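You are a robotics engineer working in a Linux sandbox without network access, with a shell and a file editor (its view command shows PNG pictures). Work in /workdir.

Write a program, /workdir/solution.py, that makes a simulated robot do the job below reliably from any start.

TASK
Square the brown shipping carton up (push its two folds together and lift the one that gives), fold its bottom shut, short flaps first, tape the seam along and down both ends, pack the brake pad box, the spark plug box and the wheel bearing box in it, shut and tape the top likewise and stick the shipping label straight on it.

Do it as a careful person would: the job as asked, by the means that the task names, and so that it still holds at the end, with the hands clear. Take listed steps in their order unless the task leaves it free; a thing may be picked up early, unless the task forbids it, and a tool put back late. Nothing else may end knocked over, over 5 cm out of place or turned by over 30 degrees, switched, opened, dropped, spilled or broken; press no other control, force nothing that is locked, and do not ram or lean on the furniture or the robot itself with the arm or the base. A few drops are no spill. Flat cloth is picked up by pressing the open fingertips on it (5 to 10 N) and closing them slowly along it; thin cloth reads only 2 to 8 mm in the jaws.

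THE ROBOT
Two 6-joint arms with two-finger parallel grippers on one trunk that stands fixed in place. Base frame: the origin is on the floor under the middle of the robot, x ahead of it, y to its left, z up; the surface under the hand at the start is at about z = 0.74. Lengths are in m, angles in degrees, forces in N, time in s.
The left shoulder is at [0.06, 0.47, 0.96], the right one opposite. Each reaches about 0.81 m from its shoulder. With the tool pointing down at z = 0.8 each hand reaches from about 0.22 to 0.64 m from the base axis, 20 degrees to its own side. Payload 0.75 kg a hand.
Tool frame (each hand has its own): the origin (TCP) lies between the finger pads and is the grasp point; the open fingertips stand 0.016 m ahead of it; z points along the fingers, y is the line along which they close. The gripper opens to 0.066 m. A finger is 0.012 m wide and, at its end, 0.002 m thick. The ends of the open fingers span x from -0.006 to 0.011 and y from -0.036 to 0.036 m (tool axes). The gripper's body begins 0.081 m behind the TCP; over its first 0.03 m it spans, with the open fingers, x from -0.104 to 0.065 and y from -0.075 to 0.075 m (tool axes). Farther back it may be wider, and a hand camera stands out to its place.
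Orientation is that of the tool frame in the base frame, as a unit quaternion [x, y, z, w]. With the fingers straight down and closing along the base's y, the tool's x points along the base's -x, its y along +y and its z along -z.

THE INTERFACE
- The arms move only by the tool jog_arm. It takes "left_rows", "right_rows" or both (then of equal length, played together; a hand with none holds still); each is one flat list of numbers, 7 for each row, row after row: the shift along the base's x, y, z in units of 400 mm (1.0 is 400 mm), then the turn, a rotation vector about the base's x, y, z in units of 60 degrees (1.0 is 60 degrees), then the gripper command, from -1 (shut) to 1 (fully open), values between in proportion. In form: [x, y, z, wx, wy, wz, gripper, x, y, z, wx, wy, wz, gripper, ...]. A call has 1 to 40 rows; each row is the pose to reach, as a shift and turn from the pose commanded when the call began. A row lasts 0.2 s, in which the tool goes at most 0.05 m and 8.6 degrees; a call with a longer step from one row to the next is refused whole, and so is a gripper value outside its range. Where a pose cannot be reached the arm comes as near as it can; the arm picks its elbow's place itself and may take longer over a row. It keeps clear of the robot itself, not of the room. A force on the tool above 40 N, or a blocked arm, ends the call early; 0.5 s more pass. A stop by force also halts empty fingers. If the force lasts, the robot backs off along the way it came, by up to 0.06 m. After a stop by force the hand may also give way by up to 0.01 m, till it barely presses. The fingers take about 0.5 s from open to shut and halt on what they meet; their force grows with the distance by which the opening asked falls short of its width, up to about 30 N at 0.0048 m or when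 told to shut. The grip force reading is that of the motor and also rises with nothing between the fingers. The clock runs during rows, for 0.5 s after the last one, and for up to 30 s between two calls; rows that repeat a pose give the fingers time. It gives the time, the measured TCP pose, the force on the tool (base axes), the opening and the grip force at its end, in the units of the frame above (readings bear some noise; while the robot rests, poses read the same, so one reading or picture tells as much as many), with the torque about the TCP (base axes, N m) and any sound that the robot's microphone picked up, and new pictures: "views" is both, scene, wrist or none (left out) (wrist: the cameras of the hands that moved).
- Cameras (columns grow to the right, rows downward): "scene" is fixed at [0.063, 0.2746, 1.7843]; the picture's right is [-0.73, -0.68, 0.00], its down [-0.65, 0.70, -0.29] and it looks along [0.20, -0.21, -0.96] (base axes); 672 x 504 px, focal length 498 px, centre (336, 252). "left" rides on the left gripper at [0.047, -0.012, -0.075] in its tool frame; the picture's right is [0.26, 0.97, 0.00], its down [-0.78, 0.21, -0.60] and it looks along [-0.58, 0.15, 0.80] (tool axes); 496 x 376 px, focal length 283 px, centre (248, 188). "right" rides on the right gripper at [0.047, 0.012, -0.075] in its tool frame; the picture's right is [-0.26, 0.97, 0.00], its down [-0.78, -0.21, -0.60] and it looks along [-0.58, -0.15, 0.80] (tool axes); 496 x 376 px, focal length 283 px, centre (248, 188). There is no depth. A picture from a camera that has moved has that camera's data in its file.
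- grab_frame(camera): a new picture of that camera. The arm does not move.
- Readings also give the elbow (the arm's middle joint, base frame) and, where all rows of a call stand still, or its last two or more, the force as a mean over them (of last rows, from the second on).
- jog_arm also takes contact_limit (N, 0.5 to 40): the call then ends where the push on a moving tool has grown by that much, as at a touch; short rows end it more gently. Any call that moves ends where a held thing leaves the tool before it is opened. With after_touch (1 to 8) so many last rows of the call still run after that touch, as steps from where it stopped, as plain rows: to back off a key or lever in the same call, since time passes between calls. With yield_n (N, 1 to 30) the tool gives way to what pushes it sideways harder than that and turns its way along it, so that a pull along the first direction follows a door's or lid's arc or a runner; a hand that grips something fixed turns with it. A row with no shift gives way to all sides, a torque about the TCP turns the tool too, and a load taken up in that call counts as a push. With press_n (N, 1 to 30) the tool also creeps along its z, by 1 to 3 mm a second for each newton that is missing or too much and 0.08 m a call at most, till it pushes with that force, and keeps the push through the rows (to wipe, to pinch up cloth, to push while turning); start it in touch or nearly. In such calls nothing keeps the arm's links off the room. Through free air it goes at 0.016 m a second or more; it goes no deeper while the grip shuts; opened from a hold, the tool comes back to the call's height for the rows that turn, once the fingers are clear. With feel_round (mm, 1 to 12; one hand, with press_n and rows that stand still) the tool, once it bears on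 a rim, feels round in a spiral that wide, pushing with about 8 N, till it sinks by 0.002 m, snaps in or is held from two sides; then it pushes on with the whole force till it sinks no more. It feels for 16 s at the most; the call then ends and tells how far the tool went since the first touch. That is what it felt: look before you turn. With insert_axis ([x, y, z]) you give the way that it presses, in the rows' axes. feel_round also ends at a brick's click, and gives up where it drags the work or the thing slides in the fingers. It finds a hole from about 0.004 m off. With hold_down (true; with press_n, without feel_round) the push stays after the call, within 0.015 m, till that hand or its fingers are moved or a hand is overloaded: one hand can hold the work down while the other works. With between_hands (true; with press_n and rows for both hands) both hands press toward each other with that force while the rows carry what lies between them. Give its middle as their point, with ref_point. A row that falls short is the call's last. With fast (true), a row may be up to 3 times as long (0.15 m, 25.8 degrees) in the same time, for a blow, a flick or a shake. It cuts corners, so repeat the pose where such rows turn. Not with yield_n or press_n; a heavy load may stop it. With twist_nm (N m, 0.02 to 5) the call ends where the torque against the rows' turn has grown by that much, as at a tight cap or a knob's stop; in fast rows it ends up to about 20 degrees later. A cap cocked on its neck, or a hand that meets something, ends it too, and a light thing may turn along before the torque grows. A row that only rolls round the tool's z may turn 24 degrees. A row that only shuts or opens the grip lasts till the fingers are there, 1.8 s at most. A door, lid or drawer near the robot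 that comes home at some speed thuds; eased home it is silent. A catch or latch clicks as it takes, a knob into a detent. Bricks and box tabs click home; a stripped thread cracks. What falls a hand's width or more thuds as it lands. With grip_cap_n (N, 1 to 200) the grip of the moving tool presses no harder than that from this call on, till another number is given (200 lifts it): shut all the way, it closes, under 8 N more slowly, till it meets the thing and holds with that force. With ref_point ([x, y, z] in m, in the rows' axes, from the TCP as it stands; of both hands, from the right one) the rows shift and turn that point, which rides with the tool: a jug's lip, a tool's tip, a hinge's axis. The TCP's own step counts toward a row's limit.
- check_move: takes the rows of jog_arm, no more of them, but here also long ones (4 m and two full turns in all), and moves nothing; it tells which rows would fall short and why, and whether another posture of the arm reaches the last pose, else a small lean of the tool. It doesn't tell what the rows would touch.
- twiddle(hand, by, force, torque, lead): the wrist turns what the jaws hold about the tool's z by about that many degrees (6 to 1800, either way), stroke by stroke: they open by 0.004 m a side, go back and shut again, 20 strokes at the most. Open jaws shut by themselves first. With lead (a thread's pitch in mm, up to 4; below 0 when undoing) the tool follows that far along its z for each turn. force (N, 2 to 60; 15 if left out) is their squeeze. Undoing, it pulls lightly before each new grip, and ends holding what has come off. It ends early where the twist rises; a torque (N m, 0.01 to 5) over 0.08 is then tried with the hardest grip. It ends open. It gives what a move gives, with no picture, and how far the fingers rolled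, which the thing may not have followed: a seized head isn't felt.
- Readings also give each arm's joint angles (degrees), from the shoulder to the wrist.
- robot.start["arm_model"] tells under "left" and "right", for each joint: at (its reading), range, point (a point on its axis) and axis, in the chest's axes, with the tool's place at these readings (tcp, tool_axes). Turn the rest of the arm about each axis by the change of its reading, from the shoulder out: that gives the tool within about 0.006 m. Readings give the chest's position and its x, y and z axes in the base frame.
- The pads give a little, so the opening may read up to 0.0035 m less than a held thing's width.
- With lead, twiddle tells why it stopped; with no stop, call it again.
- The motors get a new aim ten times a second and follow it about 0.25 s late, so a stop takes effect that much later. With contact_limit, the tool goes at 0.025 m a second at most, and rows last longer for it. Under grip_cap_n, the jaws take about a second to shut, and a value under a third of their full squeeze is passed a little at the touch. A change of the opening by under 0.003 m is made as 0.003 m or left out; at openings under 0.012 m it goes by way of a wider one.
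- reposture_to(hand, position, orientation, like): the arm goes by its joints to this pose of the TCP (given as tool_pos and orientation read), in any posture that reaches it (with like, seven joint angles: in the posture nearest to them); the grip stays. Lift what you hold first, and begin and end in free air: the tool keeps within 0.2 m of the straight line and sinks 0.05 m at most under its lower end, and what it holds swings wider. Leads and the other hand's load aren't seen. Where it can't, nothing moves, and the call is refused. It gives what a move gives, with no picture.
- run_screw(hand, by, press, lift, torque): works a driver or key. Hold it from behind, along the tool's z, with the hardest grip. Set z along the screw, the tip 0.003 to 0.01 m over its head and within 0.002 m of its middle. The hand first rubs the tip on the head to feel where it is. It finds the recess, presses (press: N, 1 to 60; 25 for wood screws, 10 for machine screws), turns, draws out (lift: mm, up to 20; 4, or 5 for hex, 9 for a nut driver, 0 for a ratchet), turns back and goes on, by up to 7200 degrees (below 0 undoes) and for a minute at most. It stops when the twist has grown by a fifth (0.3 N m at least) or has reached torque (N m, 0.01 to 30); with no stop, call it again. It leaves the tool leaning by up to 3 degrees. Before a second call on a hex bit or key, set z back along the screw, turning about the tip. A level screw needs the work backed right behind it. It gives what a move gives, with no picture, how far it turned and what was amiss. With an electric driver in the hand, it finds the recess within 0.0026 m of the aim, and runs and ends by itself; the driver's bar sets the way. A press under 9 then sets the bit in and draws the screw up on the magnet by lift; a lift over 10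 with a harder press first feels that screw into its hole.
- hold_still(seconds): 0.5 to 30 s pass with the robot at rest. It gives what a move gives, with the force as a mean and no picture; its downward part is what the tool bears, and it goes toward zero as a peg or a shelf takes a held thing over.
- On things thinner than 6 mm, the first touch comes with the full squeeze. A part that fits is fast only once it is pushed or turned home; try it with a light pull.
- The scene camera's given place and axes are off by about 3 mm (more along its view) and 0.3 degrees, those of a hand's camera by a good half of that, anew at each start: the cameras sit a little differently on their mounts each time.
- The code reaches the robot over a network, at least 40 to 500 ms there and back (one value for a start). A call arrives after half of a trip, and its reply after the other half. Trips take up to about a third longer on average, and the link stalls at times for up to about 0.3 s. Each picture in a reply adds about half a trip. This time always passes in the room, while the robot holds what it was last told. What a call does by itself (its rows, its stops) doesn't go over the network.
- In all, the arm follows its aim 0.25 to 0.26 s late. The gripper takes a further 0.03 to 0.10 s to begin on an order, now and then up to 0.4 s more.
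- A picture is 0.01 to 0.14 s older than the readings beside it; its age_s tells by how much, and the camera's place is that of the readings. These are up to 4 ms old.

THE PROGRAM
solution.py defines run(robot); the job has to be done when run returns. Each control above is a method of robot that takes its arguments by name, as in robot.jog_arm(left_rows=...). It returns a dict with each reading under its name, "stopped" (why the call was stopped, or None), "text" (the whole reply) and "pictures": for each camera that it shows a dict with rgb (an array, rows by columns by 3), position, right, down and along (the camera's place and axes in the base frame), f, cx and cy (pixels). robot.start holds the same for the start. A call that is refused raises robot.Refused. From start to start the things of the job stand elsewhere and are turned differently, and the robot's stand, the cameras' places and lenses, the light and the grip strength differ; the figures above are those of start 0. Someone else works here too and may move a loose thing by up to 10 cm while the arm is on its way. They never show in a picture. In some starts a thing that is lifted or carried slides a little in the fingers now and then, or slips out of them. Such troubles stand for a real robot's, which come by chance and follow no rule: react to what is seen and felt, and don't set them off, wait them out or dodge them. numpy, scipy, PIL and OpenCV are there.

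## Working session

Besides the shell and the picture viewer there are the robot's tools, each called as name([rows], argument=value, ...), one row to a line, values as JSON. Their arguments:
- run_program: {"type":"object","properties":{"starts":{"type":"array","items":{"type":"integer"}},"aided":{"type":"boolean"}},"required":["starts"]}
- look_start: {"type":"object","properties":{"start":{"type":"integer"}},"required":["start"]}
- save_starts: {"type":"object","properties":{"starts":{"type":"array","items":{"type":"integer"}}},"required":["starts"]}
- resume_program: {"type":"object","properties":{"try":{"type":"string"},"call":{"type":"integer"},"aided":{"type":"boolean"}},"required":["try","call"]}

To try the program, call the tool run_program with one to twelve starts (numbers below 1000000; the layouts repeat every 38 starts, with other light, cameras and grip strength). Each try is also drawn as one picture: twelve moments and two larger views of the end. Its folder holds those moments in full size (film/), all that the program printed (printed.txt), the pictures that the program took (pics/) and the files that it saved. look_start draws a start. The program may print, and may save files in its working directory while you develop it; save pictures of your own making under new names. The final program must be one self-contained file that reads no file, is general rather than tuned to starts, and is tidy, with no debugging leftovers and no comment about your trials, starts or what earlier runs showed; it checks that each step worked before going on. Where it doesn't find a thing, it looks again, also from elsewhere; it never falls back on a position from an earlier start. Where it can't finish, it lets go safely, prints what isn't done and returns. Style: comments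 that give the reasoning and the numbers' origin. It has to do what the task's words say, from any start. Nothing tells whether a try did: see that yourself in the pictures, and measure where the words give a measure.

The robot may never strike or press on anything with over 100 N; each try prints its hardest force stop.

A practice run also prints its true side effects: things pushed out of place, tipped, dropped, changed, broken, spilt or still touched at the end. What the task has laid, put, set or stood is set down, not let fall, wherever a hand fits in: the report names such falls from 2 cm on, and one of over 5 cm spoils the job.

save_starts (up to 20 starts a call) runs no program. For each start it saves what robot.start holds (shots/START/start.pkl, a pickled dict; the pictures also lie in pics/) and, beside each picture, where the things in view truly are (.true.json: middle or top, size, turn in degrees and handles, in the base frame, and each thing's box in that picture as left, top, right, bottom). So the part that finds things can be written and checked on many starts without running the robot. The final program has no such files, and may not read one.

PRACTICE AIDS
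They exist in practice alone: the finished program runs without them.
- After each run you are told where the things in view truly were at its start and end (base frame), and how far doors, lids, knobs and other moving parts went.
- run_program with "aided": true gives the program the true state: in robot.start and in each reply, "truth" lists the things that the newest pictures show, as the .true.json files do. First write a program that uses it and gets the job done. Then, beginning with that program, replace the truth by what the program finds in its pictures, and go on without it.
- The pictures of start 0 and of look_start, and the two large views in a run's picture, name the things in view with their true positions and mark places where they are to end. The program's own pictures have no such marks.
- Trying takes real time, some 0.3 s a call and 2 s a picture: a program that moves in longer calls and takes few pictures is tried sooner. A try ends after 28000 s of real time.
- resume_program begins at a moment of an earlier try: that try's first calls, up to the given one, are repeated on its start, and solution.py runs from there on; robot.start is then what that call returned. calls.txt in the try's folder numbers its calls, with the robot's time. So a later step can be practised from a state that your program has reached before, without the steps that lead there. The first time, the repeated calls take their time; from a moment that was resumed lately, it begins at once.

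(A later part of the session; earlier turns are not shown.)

```bash
cd /workdir; cat dev/s2.sh; wc -l src/*
```

```text
#!/bin/bash
# shorter summary: without the tape details
python /workdir/dev/s.py "$@" | sed -E 's/ (n[0-9]|far-[0-9.]+)\([^)]*\)/ /g; s/ rol \[[^]]*\] [0-9.]+//g; s/ back\([^)]*\)//g; s/R\(right hand out of \)/Rr/g; s/R\(left hand out of r\)/Rl/g; s/ [bt][SL]\([^)]*\)//g; s/ in[0-9.]+//g; s/sight\([0-9]+ (-?[0-9]+) [0-9]+\)/s\1/g; s/table \[[^]]*\]//; s/ +/ /g' | tr -d '\n' | sed 's/##/\n##/g'; echo
    46 src/dbg.py
    49 src/dbg_eyes.py
     3 src/mk.sh
   432 src/p1_arms.py
   110 src/p2_things.py
   435 src/p3_eyes.py
   944 src/p4_job.py
  2019 total
```

```bash
cd /workdir
dev/s2.sh 106 20 29 31 33 34 35 37 | fold -w 250
```

```text
## 20: SQ see:gun.34 [-2 10.] 0.73 see:gun.34 20.5 71.1 97.9 95.1 arc -6 arc -7 83.8 UP Rl TURN bT see:gun.33 s51 s-6 r v-4rrr v1rrr v4r r r k54 k46s laid21 [!the tape does not reach down the near end.] Rr see:gun.36 s38 s-17 r v-1rrr v1rrr v5r r r k
54 k46s laid49 R(heard thud stopped) [!stopped in row 10 (right hand): the held thing left the tool] FLIP Rr++ SET P1 P2 slide box P3 tT see:gun.00 see:gun.00 see:gun.00 see:gun.00 see:gun.00 see:gun.00 see:gun.00 see:gun.00 see:gun.00 [!the gun is n
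ot to be seen.] see:gun.00 see:gun.00 see:gun.00 see:gun.00 see:gun.00 see:gun.00 see:gun.00 see:gun.00 see:gun.00 [!the gun is not to be seen.] see:gun.00 see:gun.00 see:gun.00 see:gun.00 see:gun.00 see:gun.00 see:gun.00 see:gun.00 see:gun.00 [!the 
gun is not to be seen.] see:gun.00 see:gun.00 see:gun.00 see:gun.00 see:gun.00 see:gun.00 see:gun.00 see:gun.00 see:gun.00 [!the gun is not to be seen.] Not done: tape the top; stick the label 
## 29: SQ [ 7 -13.] 0.71 slide slide box 21.6 71.6 98.2 94.7 arc -7 arc -10 85.5 UP TURN bT s23 s0 r v-3rrr v-6rrr v-5rr r r k54 k46s laid33 Rr FLIP see:carton.59 SET see:carton.56 P1 see:carton.57 P2 R(stopped in row 5 l) [!stopped in row 5 (left ha
nd): the held thing left the tool; ] see:carton.59 P3 tT s30 s2 r v-5rrr v-8rrr v-11r r r r k54sr laid38 LAB label [ 2 43 0.] -1.5 1.0 All done.
## 31: SQ [-8 -4.] 0.66 slide slide slide box 21.6 70.8 99.2 94.8 arc -8 arc -9 85.3 UP TURN bT Rr++ s-21 s0 r v5rrr v8rrr v11r r r r k54 k46 k38s laid40 Rr++ [!stopped in row 9 (right hand): the force on the tool passed ] FLIP Rr SET P1 P2 P3 tT s-1
9 s0 r v5rrr v6rrr v7r r r r k54sr laid38 Rr LAB label [-1 40 0.] 0.2 1.0 All done.
## 33: SQ [-10 9.] 0.72 slide 19.7 69.5 97.7 93.8 arc -12 arc -10 90.9 UP Rl+++ TURN bT s20 s-6 r v-5rrr v-1rrr v3r r r r k54 k46s laid35 Rr+ FLIP Rr SET P1 P2 P3 tT Rr bared 10 s22 s-2 r v-4rrr v-2rrr v-3r r r r k54sr laid40 Rr++ LAB label [-5 45 0.
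] -1.5 1.0 All done.
## 34: SQ [3 5.] 0.71 20.8 69.7 97.4 93.8 arc -7 arc -10 84.7 UP TURN bT s-20 s0 r v-1rrr v2rrr v7r r r r k54 k46s laid45 FLIP SET P1 P2 [!the hand missed the box.] P3 tT s-4 s1 r v7rrr v8rrr v10r r r r sr laid42 R(heard thud stopped) [!stopped in ro
w 13 (right hand): the held thing left the tool] LAB label [-2 43 0.] -1.6 1.0 All done.
## 35: SQ [11 -2.] 0.49 slide slide box slide box 21.4 71.0 99.5 95.4 arc -12 arc -14 93.9 UP TURN bT s-11 s3 r v3rrr v5rrrr v8rr r r r k54 k46 k38s laid41 Rr FLIP Rr+ [!stopped in row 7 (right hand): the force on the tool passed ] SET P1 P2 P3 tT s-
13 s-1 r v1rrr v4rrr v5r r r r k54 k46sr SNAP laid41 Rr LAB label [ 1 43 0.] -1.3 1.0 All done.
## 37: SQ [ 8 -5.] 0.71 slide slide R(stopped in row 4 l) [!stopped in row 4 (left hand): the force on the tool passed i] 20.3 69.0 96.3 93.2 arc -11 85.1 UP TURN bT s30 s-5 r v-1rrr v-3rrr v1rr r r r k54 k46s laid40 Rr FLIP SET P1 P2 P3 tT s28 s-3 r
 v-2rrr v-2rr v0r r r sr laid50 Rr+ LAB label [ 5 46 0.] -1.0 1.0 All done.
```

```bash
cd /workdir && sed -n 1,480p src/p4_job.py
```

```text
# ------------------------------------------------------------------ the job

GUN_SEAT = tilt(0, 44, 180)     # the hand's orientation in the gun's frame, to within 10 degrees
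# The short and the long flaps' angles from upright at the stages of shutting an end.
OPEN_FLAPS, SHORT_SHUT, HALF_BENT, RESTING, SHUT = (0, 0), (94, 0), (94, 26), (94, 53), (94, 90)
# Opening the carton: the angle of its walls, the left hand's lean, and the newtons along it and down,
# which balance its creases (0.42 N m in all) and its weight.
OPENING = [(2, 33, 0, 0), (2, 33, 14, 0), (8, 33, 14, 1), (16, 33, 13, 1.5), (22, 33, 12, 2), (32, 33, 9, 1.5),
           (44, 33, 7, 1), (56, 33, 6, 1), (68, 33, 5, 1.5), (80, 36, 4, 3), (92, 44, 3, 7)]


class Job:
    def __init__(self, robot):
        self.rig = Rig(robot)
        self.left, self.right = self.arms = self.rig.arms
        self.things = {}        # where the loose things were last seen
        self.taken_from = {}    # the poses in which boxes were picked up
        self.carton = self.work = self.edge = self.view = self.gun_home = self.seat = None
        self.hinge, self.raised = BOTTOM_UP, (0, 0)

    def both(self, poses, steps, **options):
        """Move both hands through poses(*step), which gives a waypoint for each."""
        way = [poses(*step) for step in steps]
        self.rig.move({arm: [w[arm] for w in way] for arm in way[0]}, **{'touching': True, 'turn': 20, 'speed': 0.05, **options})

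    def rise(self, height, *arms):
        self.rig.move({arm: (np.r_[arm.aim[0][:2], max(arm.aim[0][2], height)], None, None, np.zeros(3))
                       for arm in arms or self.arms})

    def park(self, *arms):
        """From here the arms hide nothing on the table from the scene camera."""
        poses = {arm: (np.array([0.22, 0.58 * arm.side, 1.06]), tilt(35 * arm.side, 0), OPEN) for arm in arms or self.arms}
        away = {arm: pose for arm, pose in poses.items() if np.linalg.norm(arm.pos - pose[0]) > 0.03}
        if away:
            self.rig.travel(away)

    def recover(self):
        for _ in range(3):
            try:
                return self.let_go()
            except (Trouble, self.rig.robot.Refused) as trouble:
                print(f'Trying to let go: {trouble}.')

    def let_go(self):
        """After trouble: back away from whatever the hands touch, and put down what they hold."""
        rig, left, right = self.rig, self.left, self.right
        for arm in self.arms:
            if arm.width < 0.004 and arm.holding != 'label':
                arm.unload()
        empty = [arm for arm in self.arms if not arm.holding and arm.pos[2] < 1.04]
        rig.move({arm: [(arm.pos, arm.axes, min(arm.width + 0.025, OPEN), np.zeros(3)), (arm.pos, None)] for arm in empty}, touching=True, wait=3)
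        rig.move({arm: (arm.pos - 0.025 * arm.axes[:, 2] + 0.005 * Z, None) for arm in empty}, speed=0.05)
        self.rise(TABLE + 0.32)
        if right.holding == 'gun':
            self.return_gun()
        for arm in self.arms:
            if arm.holding in BOXES:
                grip, axes = self.taken_from[arm.holding]
                rig.travel({arm: (grip + 0.06 * Z, axes)}, 0.18, 0)
                arm.unload()
                rig.lower(arm, (grip, axes))
                rig.grip(arm, OPEN)
                self.rise(TABLE + 0.25, arm)
        left.holding = None
        self.park()

    def nearer_arm(self, spot):
        return self.left if spot.centre[1] > 0 else self.right

    def obstacles(self, *but):
        return [block for name, spot in self.things.items() if name not in but for block in blocks(name, spot)]

    # -------------------------------------------------------------- looking

    def scene(self):
        """A picture of the table with the arms out of the way."""
        self.park()
        self.view = View(self.rig.look())
        return self.view

    def confirm(self, carton):
        """If someone has moved the carton while the hands were on their way, the table shows where card was."""
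        grid = carton, *[np.arange(-0.3, 0.3, 0.004)] * 2, TABLE
        card = self.view.plan(self.view.mask('card') * (self.view.tone[..., 2] > -0.9), *grid)
        now = View(self.rig.look())
        bared = ndimage.binary_erosion((card > 0.7) & (now.plan(now.mask('table'), *grid) > 0.7))
        print('bared', bared.sum())  # DEBUG
        if bared.sum() > 30:
            raise Trouble('the carton has been moved')

    def survey(self):
        view = self.scene()
        self.edge = find_table_edge(view)
        # Here both arms reach every step of the work, and the carton does not tip over the table's edge.
        self.work = Spot((max(0.35, self.edge + 0.095), 0.005), -21)
        for name in ('gun', 'label', *BOXES):
            self.locate(name, view)
        return view

    def locate(self, name, view=None):
        """Where a loose thing is now. What the scene camera can't see is sought with the hands'
        cameras, beginning where the likeliest match was."""
        spot, share = find_thing(view or self.scene(), name)
        self.report(name, spot, share)  # DEBUG
        outlooks = [np.array([x, y * side, 1.05]) for x, y in ((0.3, 0.25), (0.42, 0.25), (0.3, 0.42), (0.42, 0.42)) for side in (1, -1)]
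        outlooks.sort(key=lambda place: np.linalg.norm(place + 0.05 * X - spot.centre))
        while share < 0.5:
            if not outlooks:
                raise Trouble(f'the {name} is not to be seen')
            arm = self.left if outlooks[0][1] > 0 else self.right
            self.park(*(a for a in self.arms if a is not arm))
            self.rig.travel({arm: (outlooks.pop(0), tilt(0, -10), OPEN)})
            spot, share = find_thing(View(self.rig.look(arm.name)), name)
            self.report(name, spot, share)  # DEBUG
        self.things[name] = spot
        return spot

    def look_closely(self, arm, colours, bodies, point, rise=0.0):
        """Find a thing, given as its bodies where it is thought to be, with the camera of the hand that
        is about to take it. That cancels the errors of the scene camera and of the arm's readings.
        Gives what to add to a point of the thing, and to its yaw, to get the hand's aim."""
        shift, turn, share = View(self.rig.look(arm.name)).fit_pose(colours, bodies, point, rise)
        if share < 0.5:
            raise Trouble('it is not where it was seen')
        return shift, turn

    def find_carton(self, *states, view=None):
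        """The standing carton, with its flaps in one of these states."""
        view = view or self.scene()
        spot, corner, share = max((find_standing(view, self.carton, self.hinge, flaps) for flaps in states), key=lambda fit: fit[2])
        keep(view, carton_bodies(spot, corner, self.hinge, *states[0]))  # DEBUG
        self.report('carton', spot, share, corner)  # DEBUG
        if share < 0.55:
            raise Trouble('the carton does not stand as it should')
        self.carton = spot
        return spot

    # -------------------------------------------------------------- squaring

    def find_lying(self):
        spot, corner, share = find_lying(self.scene())
        self.report('lying', spot, share, corner)  # DEBUG
        if share < 0.5:
            raise Trouble('the carton is not to be seen on its side')
        return spot, corner

    def calibrate(self, carton, corner):
        """The joints' readings are off by a few degrees, which puts a fingertip up to 2 cm from where it
        reads. Pictures of the flat carton with the wrist bent in different ways tell these errors, provided
        that the carton has stayed put meanwhile. Gives the carton as it is seen afterwards."""
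        rig, middle, shots = self.rig, carton(HALF_WIDE * cos(corner), 0, TABLE), []
        for arm in self.arms:
            for toward, lean, roll in ((-60, 40, -90), (0, 60, 150), (60, 60, 150), (0, 40, -60)):
                axes = tilt(azimuth(middle - arm.shoulder) + arm.side * toward, lean, arm.side * roll)
                rig.travel({arm: at(middle, axes, np.array([-0.105, 0.03 * arm.side, 0.26]))})       # it shows between the fingertips
                rig.wait(0.5)
                shots.append((arm, arm.joints, View(rig.look(arm.name))))
            self.park()
        errors, shift, share = find_errors(shots, Spot(middle, carton.yaw).moved(-HALF_WIDE))
        after, corner = self.find_lying()
        print('errors', np.round(errors.ravel(), 1), np.round(1000 * shift[:2]), round(share, 2))  # DEBUG
        if share < 0.45 or np.linalg.norm(after(HALF_WIDE * cos(corner), 0, TABLE) - middle) > 0.005:
            return after, corner
        for arm, error in zip(self.arms, errors):
            arm.correct(error)
        rig.scene_error = shift
        self.survey()
        return self.find_lying()

    def square(self):
        self.survey()
        carton, corner = self.find_lying()
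        for _ in range(2):
            if corner < 15 and not self.left.errors.any():
                carton, corner = self.calibrate(carton, corner)
        for _ in range(2):
            goal = self.room_to_square(carton)
            if corner > 15 or goal is carton:
                break
            print('goal', goal)  # DEBUG
            self.slide_flat(carton, goal)
            carton, corner = self.find_lying()
        if corner < 15 and self.clear_folds(carton):
            carton, corner = self.find_lying()
        if corner < 76:
            self.push_open(carton, corner)
        if not 76 <= self.find_lying()[1] <= 108:
            raise Trouble('the carton does not stay open')

    def in_folds(self, carton, corner, lean, along=0, down=0, outside=0.0, raised=(0, 0), start=2):
        """Poses with a fingertip in the groove of each fold, pushing toward each other. The right hand is
        open and hooks its outer finger under its fold. The left one is shut, to stay clear of the rising wall."""
        # The left hand needs room to lean, so it shoves the carton to the right while that is still easy.
        before, now = np.interp([start, corner], [20, 44], [0, np.clip(carton.centre[1] + 0.03, 0, 0.05)])
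        low = carton(now - before - HALF_LONG, 0, TABLE + 0.002)
        high = low + 2 * HALF_LONG * carton.u + 2 * HALF_WIDE * (cos(corner) * carton.u + sin(corner) * Z) + 0.001 * Z
        low = low + 0.002 * (lean - OPENING[0][1]) * Z      # as it leans, it climbs the wall to keep its rail over the boxes
        poses = {}
        for arm, place, angle, up, opening in zip(self.arms, (low, high), (lean, 18), raised, (0.0, OPEN)):
            inward = arm.side * carton.u
            axes = tilt(azimuth(inward), angle, -90 * arm.side)
            poses[arm] = (*at(place - outside * inward + up * Z, axes, jaw(axes, -inward, 0, opening)), opening,
                          along * inward - down * (arm is self.right) * Z)
        return poses

    def hands_at_folds(self, y):
        """The hands' low points while they open a carton that lies so far to the left, in its frame."""
        spot = Spot((0, y), 0)
        poses = [self.in_folds(spot, *OPENING[0], outside=0.02)] + [self.in_folds(spot, *step) for step in OPENING]
        points = np.vstack([hand_points(*pose) for both in poses for pose in both.values()]) - spot.centre
        return points[points[:, 2] < TABLE + 0.09]

    def room_to_square(self, carton):
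        """The place near the flat carton's own at which the hands get at both folds."""
        obstacles, hands = self.obstacles(), functools.cache(self.hands_at_folds)
        farthest = max(0.56, carton.placed(FLAT_RIM)[:, 0].max())       # the leaflet's stand is beyond

        def cost(spot):
            rim = spot.placed(FLAT_RIM)
            short = (max(0, 0.012 - clearance(spot.placed(hands(spot.centre[1])), obstacles))
                     + max(0, 0.010 - clearance(np.vstack([rim, carton.toward(spot, 0.5).placed(FLAT_RIM)]), obstacles))
                     + max(0, rim[:, 0].max() - farthest) + max(0, self.edge - 0.02 - rim[:, 0].min()))
            awkward = max(0, 0.35 - spot.centre[0]) + max(0, abs(spot.centre[1] - 0.04) - 0.07)       # for the arms
            moved = np.linalg.norm(spot.centre - carton.centre) + 0.002 * abs(spot.yaw - carton.yaw)
            return short + 0.3 * awkward + 0.03 * moved + 0.003 * (moved > 0) + 0.0005 * max(0, abs(spot.yaw + 90) - 10)

        self.cost = cost  # DEBUG
        return min([carton] + [Spot(carton.centre + [dx, dy, 0], yaw) for dx in np.arange(-5, 4) * 0.025
                               for dy in np.arange(-7, 8) * 0.012 for yaw in [carton.yaw, *range(-104, -75, 7)]], key=cost)

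    def clear_folds(self, carton):
        """Move boxes off that are still in the hands' way. Tells whether there were any."""
        needed = carton.placed(self.hands_at_folds(carton.centre[1]))
        near = [name for name in BOXES if clearance(needed, blocks(name, self.things[name])) < 0.009]
        for name in near:
            self.slide_box(name, Block(carton.moved(HALF_WIDE), 2 * FLAT_SPAN, 2 * FLAT_DEPTH, TABLE + 0.02),
                           lambda spot: clearance(needed, blocks(name, spot)))
            self.locate(name)
        return bool(near)

    def slide_flat(self, start, goal):
        """The pads grip the board better than the table does, as long as the hands are upright."""
        def on_top(spot, height, newtons):
            return {arm: (*at(spot(HALF_WIDE - 0.12 * arm.side, 0, TABLE + height), tilt(spot.yaw + 90, 0)), OPEN, -newtons * Z)
                    for arm in self.arms}

        self.rig.travel(on_top(start, 0.12, 0))
        self.confirm(start)
        self.rig.place(on_top(start, 0.03, 0))
        self.both(on_top, [(start, 0.01, 0), (start, 0.01, 6)], speed=0.03)
        self.both(on_top, [(goal, 0.01, 6), (goal, 0.01, 0), (goal, 0.03, 0)], speed=0.04, turn=10)
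        self.rise(TABLE + 0.15)

    def push_open(self, carton, corner):
        """Push the folds together while lifting the right one, and lean the carton on past square,
        for its creases spring back by about 44 degrees."""
        rig, left, right = self.rig, self.left, self.right

        corner = 2 if corner < 15 else corner       # seen from above, the first degrees hardly show
        lean = np.interp(corner, *np.array(OPENING).T[:2])

        def beside(outside, raised):
            return self.in_folds(carton, corner, lean, 0, 0, outside, raised, corner)

        rig.travel(beside(0.02, (0.13 + 0.1 * sin(corner), 0.13)))
        self.confirm(carton)
        rig.place(beside(0.02, (0.015, 0.012)), speed=0.1)
        if corner == 2:     # where the fingertips read when they are on the table tells their true height
            rig.move(beside(0.02, (0.006, 0.006)), speed=0.02)
            for height in np.arange(0.002, -0.02, -0.002):
                rig.move({arm: pose for arm, pose in beside(0.02, (height, height)).items() if arm.lag()[2] > -0.0035}, speed=0.02, touching=True)
            self.raised = [(arm.pos + arm.axes @ jaw(arm.axes, arm.side * Y, 0, arm.grip))[2] - TABLE for arm in self.arms]
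            self.raised[1] -= np.clip(self.raised[1] / 2, 0, 0.003)     # too low, it still gets under its fold; too high, it misses
        print('table', np.round(self.raised, 4))  # DEBUG
        for outside in (0.016, 0.012, 0.008, 0.004):
            rig.move(beside(outside, self.raised), speed=0.02)

        def hold(*step):
            return self.in_folds(carton, *step, 0.002, self.raised, corner)

        def lean_on(*steps):
            poses = [hold(angle, 0, *newtons)[right] for angle, *newtons in steps]
            rig.move({right: [right.within_reach(*pose, about=jaw(pose[1], carton.u)) for pose in poses]}, speed=0.06, touching=True)

        for step in OPENING:
            if step[0] >= corner:
                self.both(hold, [step])
            if (right.lag() - left.lag()) @ carton.u > 0.028:
                raise Trouble('the fingers have slipped off the folds')
            if step[0] in (22, 68, 92): self.check(step[0])  # DEBUG
        # From here on the push down keeps the carton from sliding, and the left hand is in the way.
        carton = carton.moved(-left.lag() @ carton.u)
        rig.move({left: (left.pos - 0.015 * carton.u + 0.025 * Z, None, None, np.zeros(3))}, speed=0.04, touching=True)
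        self.check('off')  # DEBUG
        rig.move({left: [(left.aim[0] + 0.04 * Z, None), (left.aim[0] + 0.12 * Z - 0.075 * carton.u, None)]})
        for angle in (104, 112, 120, 128, 135):
            lean_on((angle, 1 + (angle < 120), 8))
            # The wall is a stiff strut: if it keeps the hand outside its arc, the carton lies farther left than thought.
            outside = -right.lag() @ (cos(angle) * carton.u + sin(angle) * Z)
            print('arc', round(1000 * outside))  # DEBUG
            if outside > 0.002:
                carton = carton.moved(outside * cos(angle) / (cos(angle) ** 2 + 0.05))
        self.check('deep')  # DEBUG
        rig.wait(20)
        lean_on((122, 2, 6), (110, 2, 5), (98, 1, 4), (86, 1, 2), (76, 0, 0))
        self.check('back')  # DEBUG
        self.rise(TABLE + 0.24)

    def stand_up(self):
        """A quarter turn between the hands sets the carton on its top flaps. Lying crosswise on the
        walls, the jaws also keep the open carton from shearing."""
        view = self.scene()
        lying, corner, share = find_lying(view)
        if self.carton is None or share > find_standing(view, self.carton, self.hinge, OPEN_FLAPS)[2]:
            if corner < 70:
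                self.square()
                lying, corner = self.find_lying()
            start, end = lying.moved(0.1 * cos(corner), -0.021, 90), Spot((self.work.centre[0] + 0.07, -0.025), 0)
            self.carton = end.moved(-0.054, 0, -90)
            self.quarter_turn(HALF_LONG, (start, 0.14, 3), (end, 0.161, 3), (-45, 45), 90, OPEN)
        self.find_carton(OPEN_FLAPS)

    # -------------------------------------------------------------- flaps

    def set_creases(self):
        """A crease has taken all the set that it will after some 12 seconds."""
        if min(arm.lag()[2] for arm in self.arms) < -0.012:
            raise Trouble('the flaps do not go down')
        self.rig.wait(14)

    def fold_short_flaps(self):
        """Both at once, so that the pushes cancel. A level push would shear the carton, whose
        corners are softer than the flaps' creases, so the fold is begun from above: the sloping
        back of a finger slides down the flap's edge. A crease springs back by 44 degrees, so the
        flaps are held well below level, or the long flaps would jam on them."""
        carton, rig, hinge = self.find_carton(OPEN_FLAPS, SHORT_SHUT), self.rig, self.hinge

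        def hands(angle, lean, back=0.0, newtons=4, gap=BOARD):
            """With back, the flap's edge lies that far up the finger; else the tip is on its face.
            The hands' rails pass each other only if the jaws are open or the hands lean outward."""
            poses, opening = {}, OPEN * (angle < 55)
            for arm in self.arms:
                out = -arm.side * carton.u
                point, normal = on_flap(carton, out, hinge, angle, FLAP if back else 0.055, gap)
                # Slanted by 13 degrees, the lump on the hand's side passes inside the upright long flap.
                axes = rot(carton.u, 13) @ tilt(azimuth(-out), lean, -90 * arm.side)
                push = -newtons * (unit(out + Z) if back else normal)
                poses[arm] = (*at(point, axes, jaw(axes, -out, back, opening)), opening, push)
            return poses

        plough = [(0, -12, 0.010, 0), (5, -12, 0.014, 3), (15, -12, 0.020, 3), (25, -12, 0.025, 3), (36, -12, 0, 3)]
        press = [(55, 12), (72, 16), (90, 17), (106, 16), (122, 14), (138, 9), (153, 2)]
        start = hands(0, -12, 0.01, 0, 0.02)
        rig.travel({arm: [(start[arm][0] + 0.04 * Z, start[arm][1], OPEN)] + [hands(*s)[arm] for s in press] for arm in self.arms})
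        self.confirm(carton)
        rig.place(start, speed=0.08)
        self.both(hands, plough, speed=0.025)
        self.check('plough')  # DEBUG
        self.both(hands, press[:1], turn=10)
        self.check('shut')  # DEBUG
        self.both(hands, press[1:] + [(*press[-1], 0, 7)])      # till the fingers' backs lie on the creases
        self.check('deep')  # DEBUG
        self.set_creases()
        self.both(hands, [(*s, 0, 0) for s in press[-2:0:-1]], speed=0.08)
        self.rise(hinge + FLAP + 0.05)
        self.check('short done')  # DEBUG

    def fold_long_flaps(self):
        """Both at once with the shut fingertips, and held shut long enough for the creases to set.
        They spring back to about 50 degrees, from where one hand can press both down."""
        carton, rig, hinge = self.find_carton(SHORT_SHUT, HALF_BENT, RESTING), self.rig, self.hinge
        extra = {arm: np.zeros(3) for arm in self.arms}

        def hands(angle, radius, share=1.0, gap=BOARD):
            poses = {}
            for arm in self.arms:
                out = arm.side * carton.v
                point, normal = on_flap(carton, out, hinge, angle, radius, gap)
                axes = tilt(azimuth(-out) + 40 * (arm is self.left), np.interp(angle, [55, 82], [45, 50]))
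                edge = TIP - 0.006 * np.clip(5 * axes[:, 0] @ normal, -1, 1) * X
                moment = 0.4 * min(angle / 44, 1)       # N m, as a crease resists
                poses[arm] = (*at(point, axes, edge), 0.0, share * (extra[arm] - moment / radius * normal))
            return poses

        steps = [(10, 0.066), (20, 0.065), (30, 0.064), (42, 0.063), (55, 0.062), (70, 0.061), (82, 0.060), (90, 0.060)]
        rig.travel({arm: [hands(0, 0.125, 0, 0.035)[arm]] + [hands(*s)[arm] for s in steps] for arm in self.arms})
        self.confirm(carton)
        rig.place(hands(0, 0.066, 0, 0.024), speed=0.08)
        self.both(hands, [(0, 0.066)], speed=0.02)
        for step in steps:
            self.both(hands, [step], speed=0.03 if step[0] < 60 else 0.05)
            if step[0] in (55, 90): self.check(step[0])  # DEBUG
            for arm in self.arms:       # creases differ: add the push that the hand's lag shows to be missing
                extra[arm] += 0.6 * np.linalg.solve(arm.give() + 0.001 * np.eye(3), arm.lag())
        self.set_creases()
        self.both(hands, [(80, 0.06, 0.6), (65, 0.06, 0.25), (50, 0.06, 0), (30, 0.06, 0), (30, 0.075, 0, 0.03)])
        self.rise(hinge + FLAP + 0.05)
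        self.check('long done')  # DEBUG

    # -------------------------------------------------------------- turning the carton

    def bring_to_work(self):
        """Pinch a long flap and move the carton by it. The hands reach the long flaps and the seam
        only when the seam points away from the robot."""
        rig, hand = self.rig, self.right

        def pinch(carton, height, opening):
            return carton(0, -HALF_WIDE, self.hinge + height), tilt(carton.yaw + 180, 22), opening

        for _ in range(3):
            start = self.find_carton(OPEN_FLAPS)
            if np.linalg.norm(start.centre - self.work.centre) < 0.016 and abs(start.yaw - self.work.yaw) < 5:
                return
            # Dragging shears the carton; going a little too far and back undoes that.
            way = [pinch(start.toward(self.work, f), 0.0685, 0.0) for f in [*np.linspace(0, 1.2, 13), 1]]
            rig.travel({hand: [pinch(start, 0.135, OPEN)] + way})
            self.confirm(start)
            rig.place({hand: pinch(start, 0.0675, OPEN)}, speed=0.08)
            rig.grip(hand, 0)
            rig.move({hand: way}, turn=20, speed=0.05, touching=True)
            rig.grip(hand, 0.04)
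            self.rise(self.hinge + 0.135, hand)
            self.carton = self.work
        self.find_carton(OPEN_FLAPS)

    def quarter_turn(self, half, first, last, rolls, by, left_opening):
        """Clamp the carton between the hands, turn it and set it down. First and last are the grip's
        spot and height and the hands' pitch. The hands are never quite square to the walls: with
        their jaws parallel, only one fingertip of each may touch, and the carton would swing between
        these two. So the jaws lie crosswise, or one hand is shut."""
        def clamp(share, lift=0.0, gap=0.0, newtons=0):
            grip, pitch, poses = first[0].toward(last[0], share), first[2] + share * (last[2] - first[2]), {}
            # Following this height, the edge over which the carton tips stays level.
            height = TABLE + first[1] * cos(90 * share) + last[1] * sin(90 * share) + lift
            for arm, roll, opening in zip(self.arms, rolls, (left_opening, OPEN)):
                out = arm.side * grip.v
                axes = rot(grip.v, roll + by * share) @ tilt(azimuth(-out), 90)
                axes = rot(grip.u, arm.side * pitch) @ axes
                poses[arm] = (*at(grip(0, 0, height) + (half + BOARD + gap) * out, axes), opening, -newtons * out)
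            return poses

        turn = [(share, 0.022, 0, 9) for share in np.linspace(0, 1, 7)]
        self.rig.travel({arm: [clamp(0, 0.12, 0.03)[arm]] + [clamp(*step)[arm] for step in turn] for arm in self.arms})
        self.confirm(first[0])
        self.rig.place(clamp(0, 0, 0.025))
        self.both(clamp, [(0,), (0, 0, 0, 9)], speed=0.03)
        self.check('clamped')  # DEBUG
        self.both(clamp, turn, speed=0.06, turn=25)
        self.check('turned')  # DEBUG
        self.both(clamp, [(1, -0.008, 0, 9), (1, -0.008), (1, 0, 0.03)], speed=0.03)
        self.check('quarter')  # DEBUG
        self.rise(TABLE + 0.32)

    def turn_over(self):
        """Two quarter turns about the carton's width, with a look and a new grip in between.
        What shows of the tape on top tells how far the carton has got: all of it, its end, or none."""
        for _ in range(5):
            view = self.scene()
            on_end, end_fit = find_on_end(view, self.work)
            flat, _, flat_fit = find_standing(view, self.work, BOTTOM_UP, SHUT)
            print('fits', end_fit, flat_fit)  # DEBUG
            if flat_fit > 0.5 and taped(view, flat, -0.11, 0.11, BOTTOM_UP + BOARD):
                self.quarter_turn(HALF_WIDE, (flat.moved(0.015), 0.148, 3), (self.work.moved(-0.025, 0, 12), 0.139, 3), (45, 45), -90, 0.0)
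            elif end_fit > 0.5 and taped(view, on_end, -0.083, -0.055, TABLE + 2 * (HALF_LONG + BOARD)):
                # This grip ends at the walls' rim, as high as it can be, for the hands to stay off the table.
                self.quarter_turn(HALF_WIDE, (on_end, 0.145, 2), (self.work.moved(-0.021, 0, 3), 0.0955, 11), (90, 90), -90, 0.0)
            else:
                self.hinge, self.carton = UPRIGHT, self.work
                self.find_carton(OPEN_FLAPS, view=view)
                return
        raise Trouble('the carton does not turn over')

    # -------------------------------------------------------------- tape

    def take_gun(self):
        """The gun's weight may turn it in the jaws till its handle rests on the hand's body, with the hand leaning
        some 50 degrees to it. The hand takes it leaning as far as the platform allows, so that it swings little.
        The wrist is all but straight here, so the hand goes up and down by the shoulder and elbow alone."""
```

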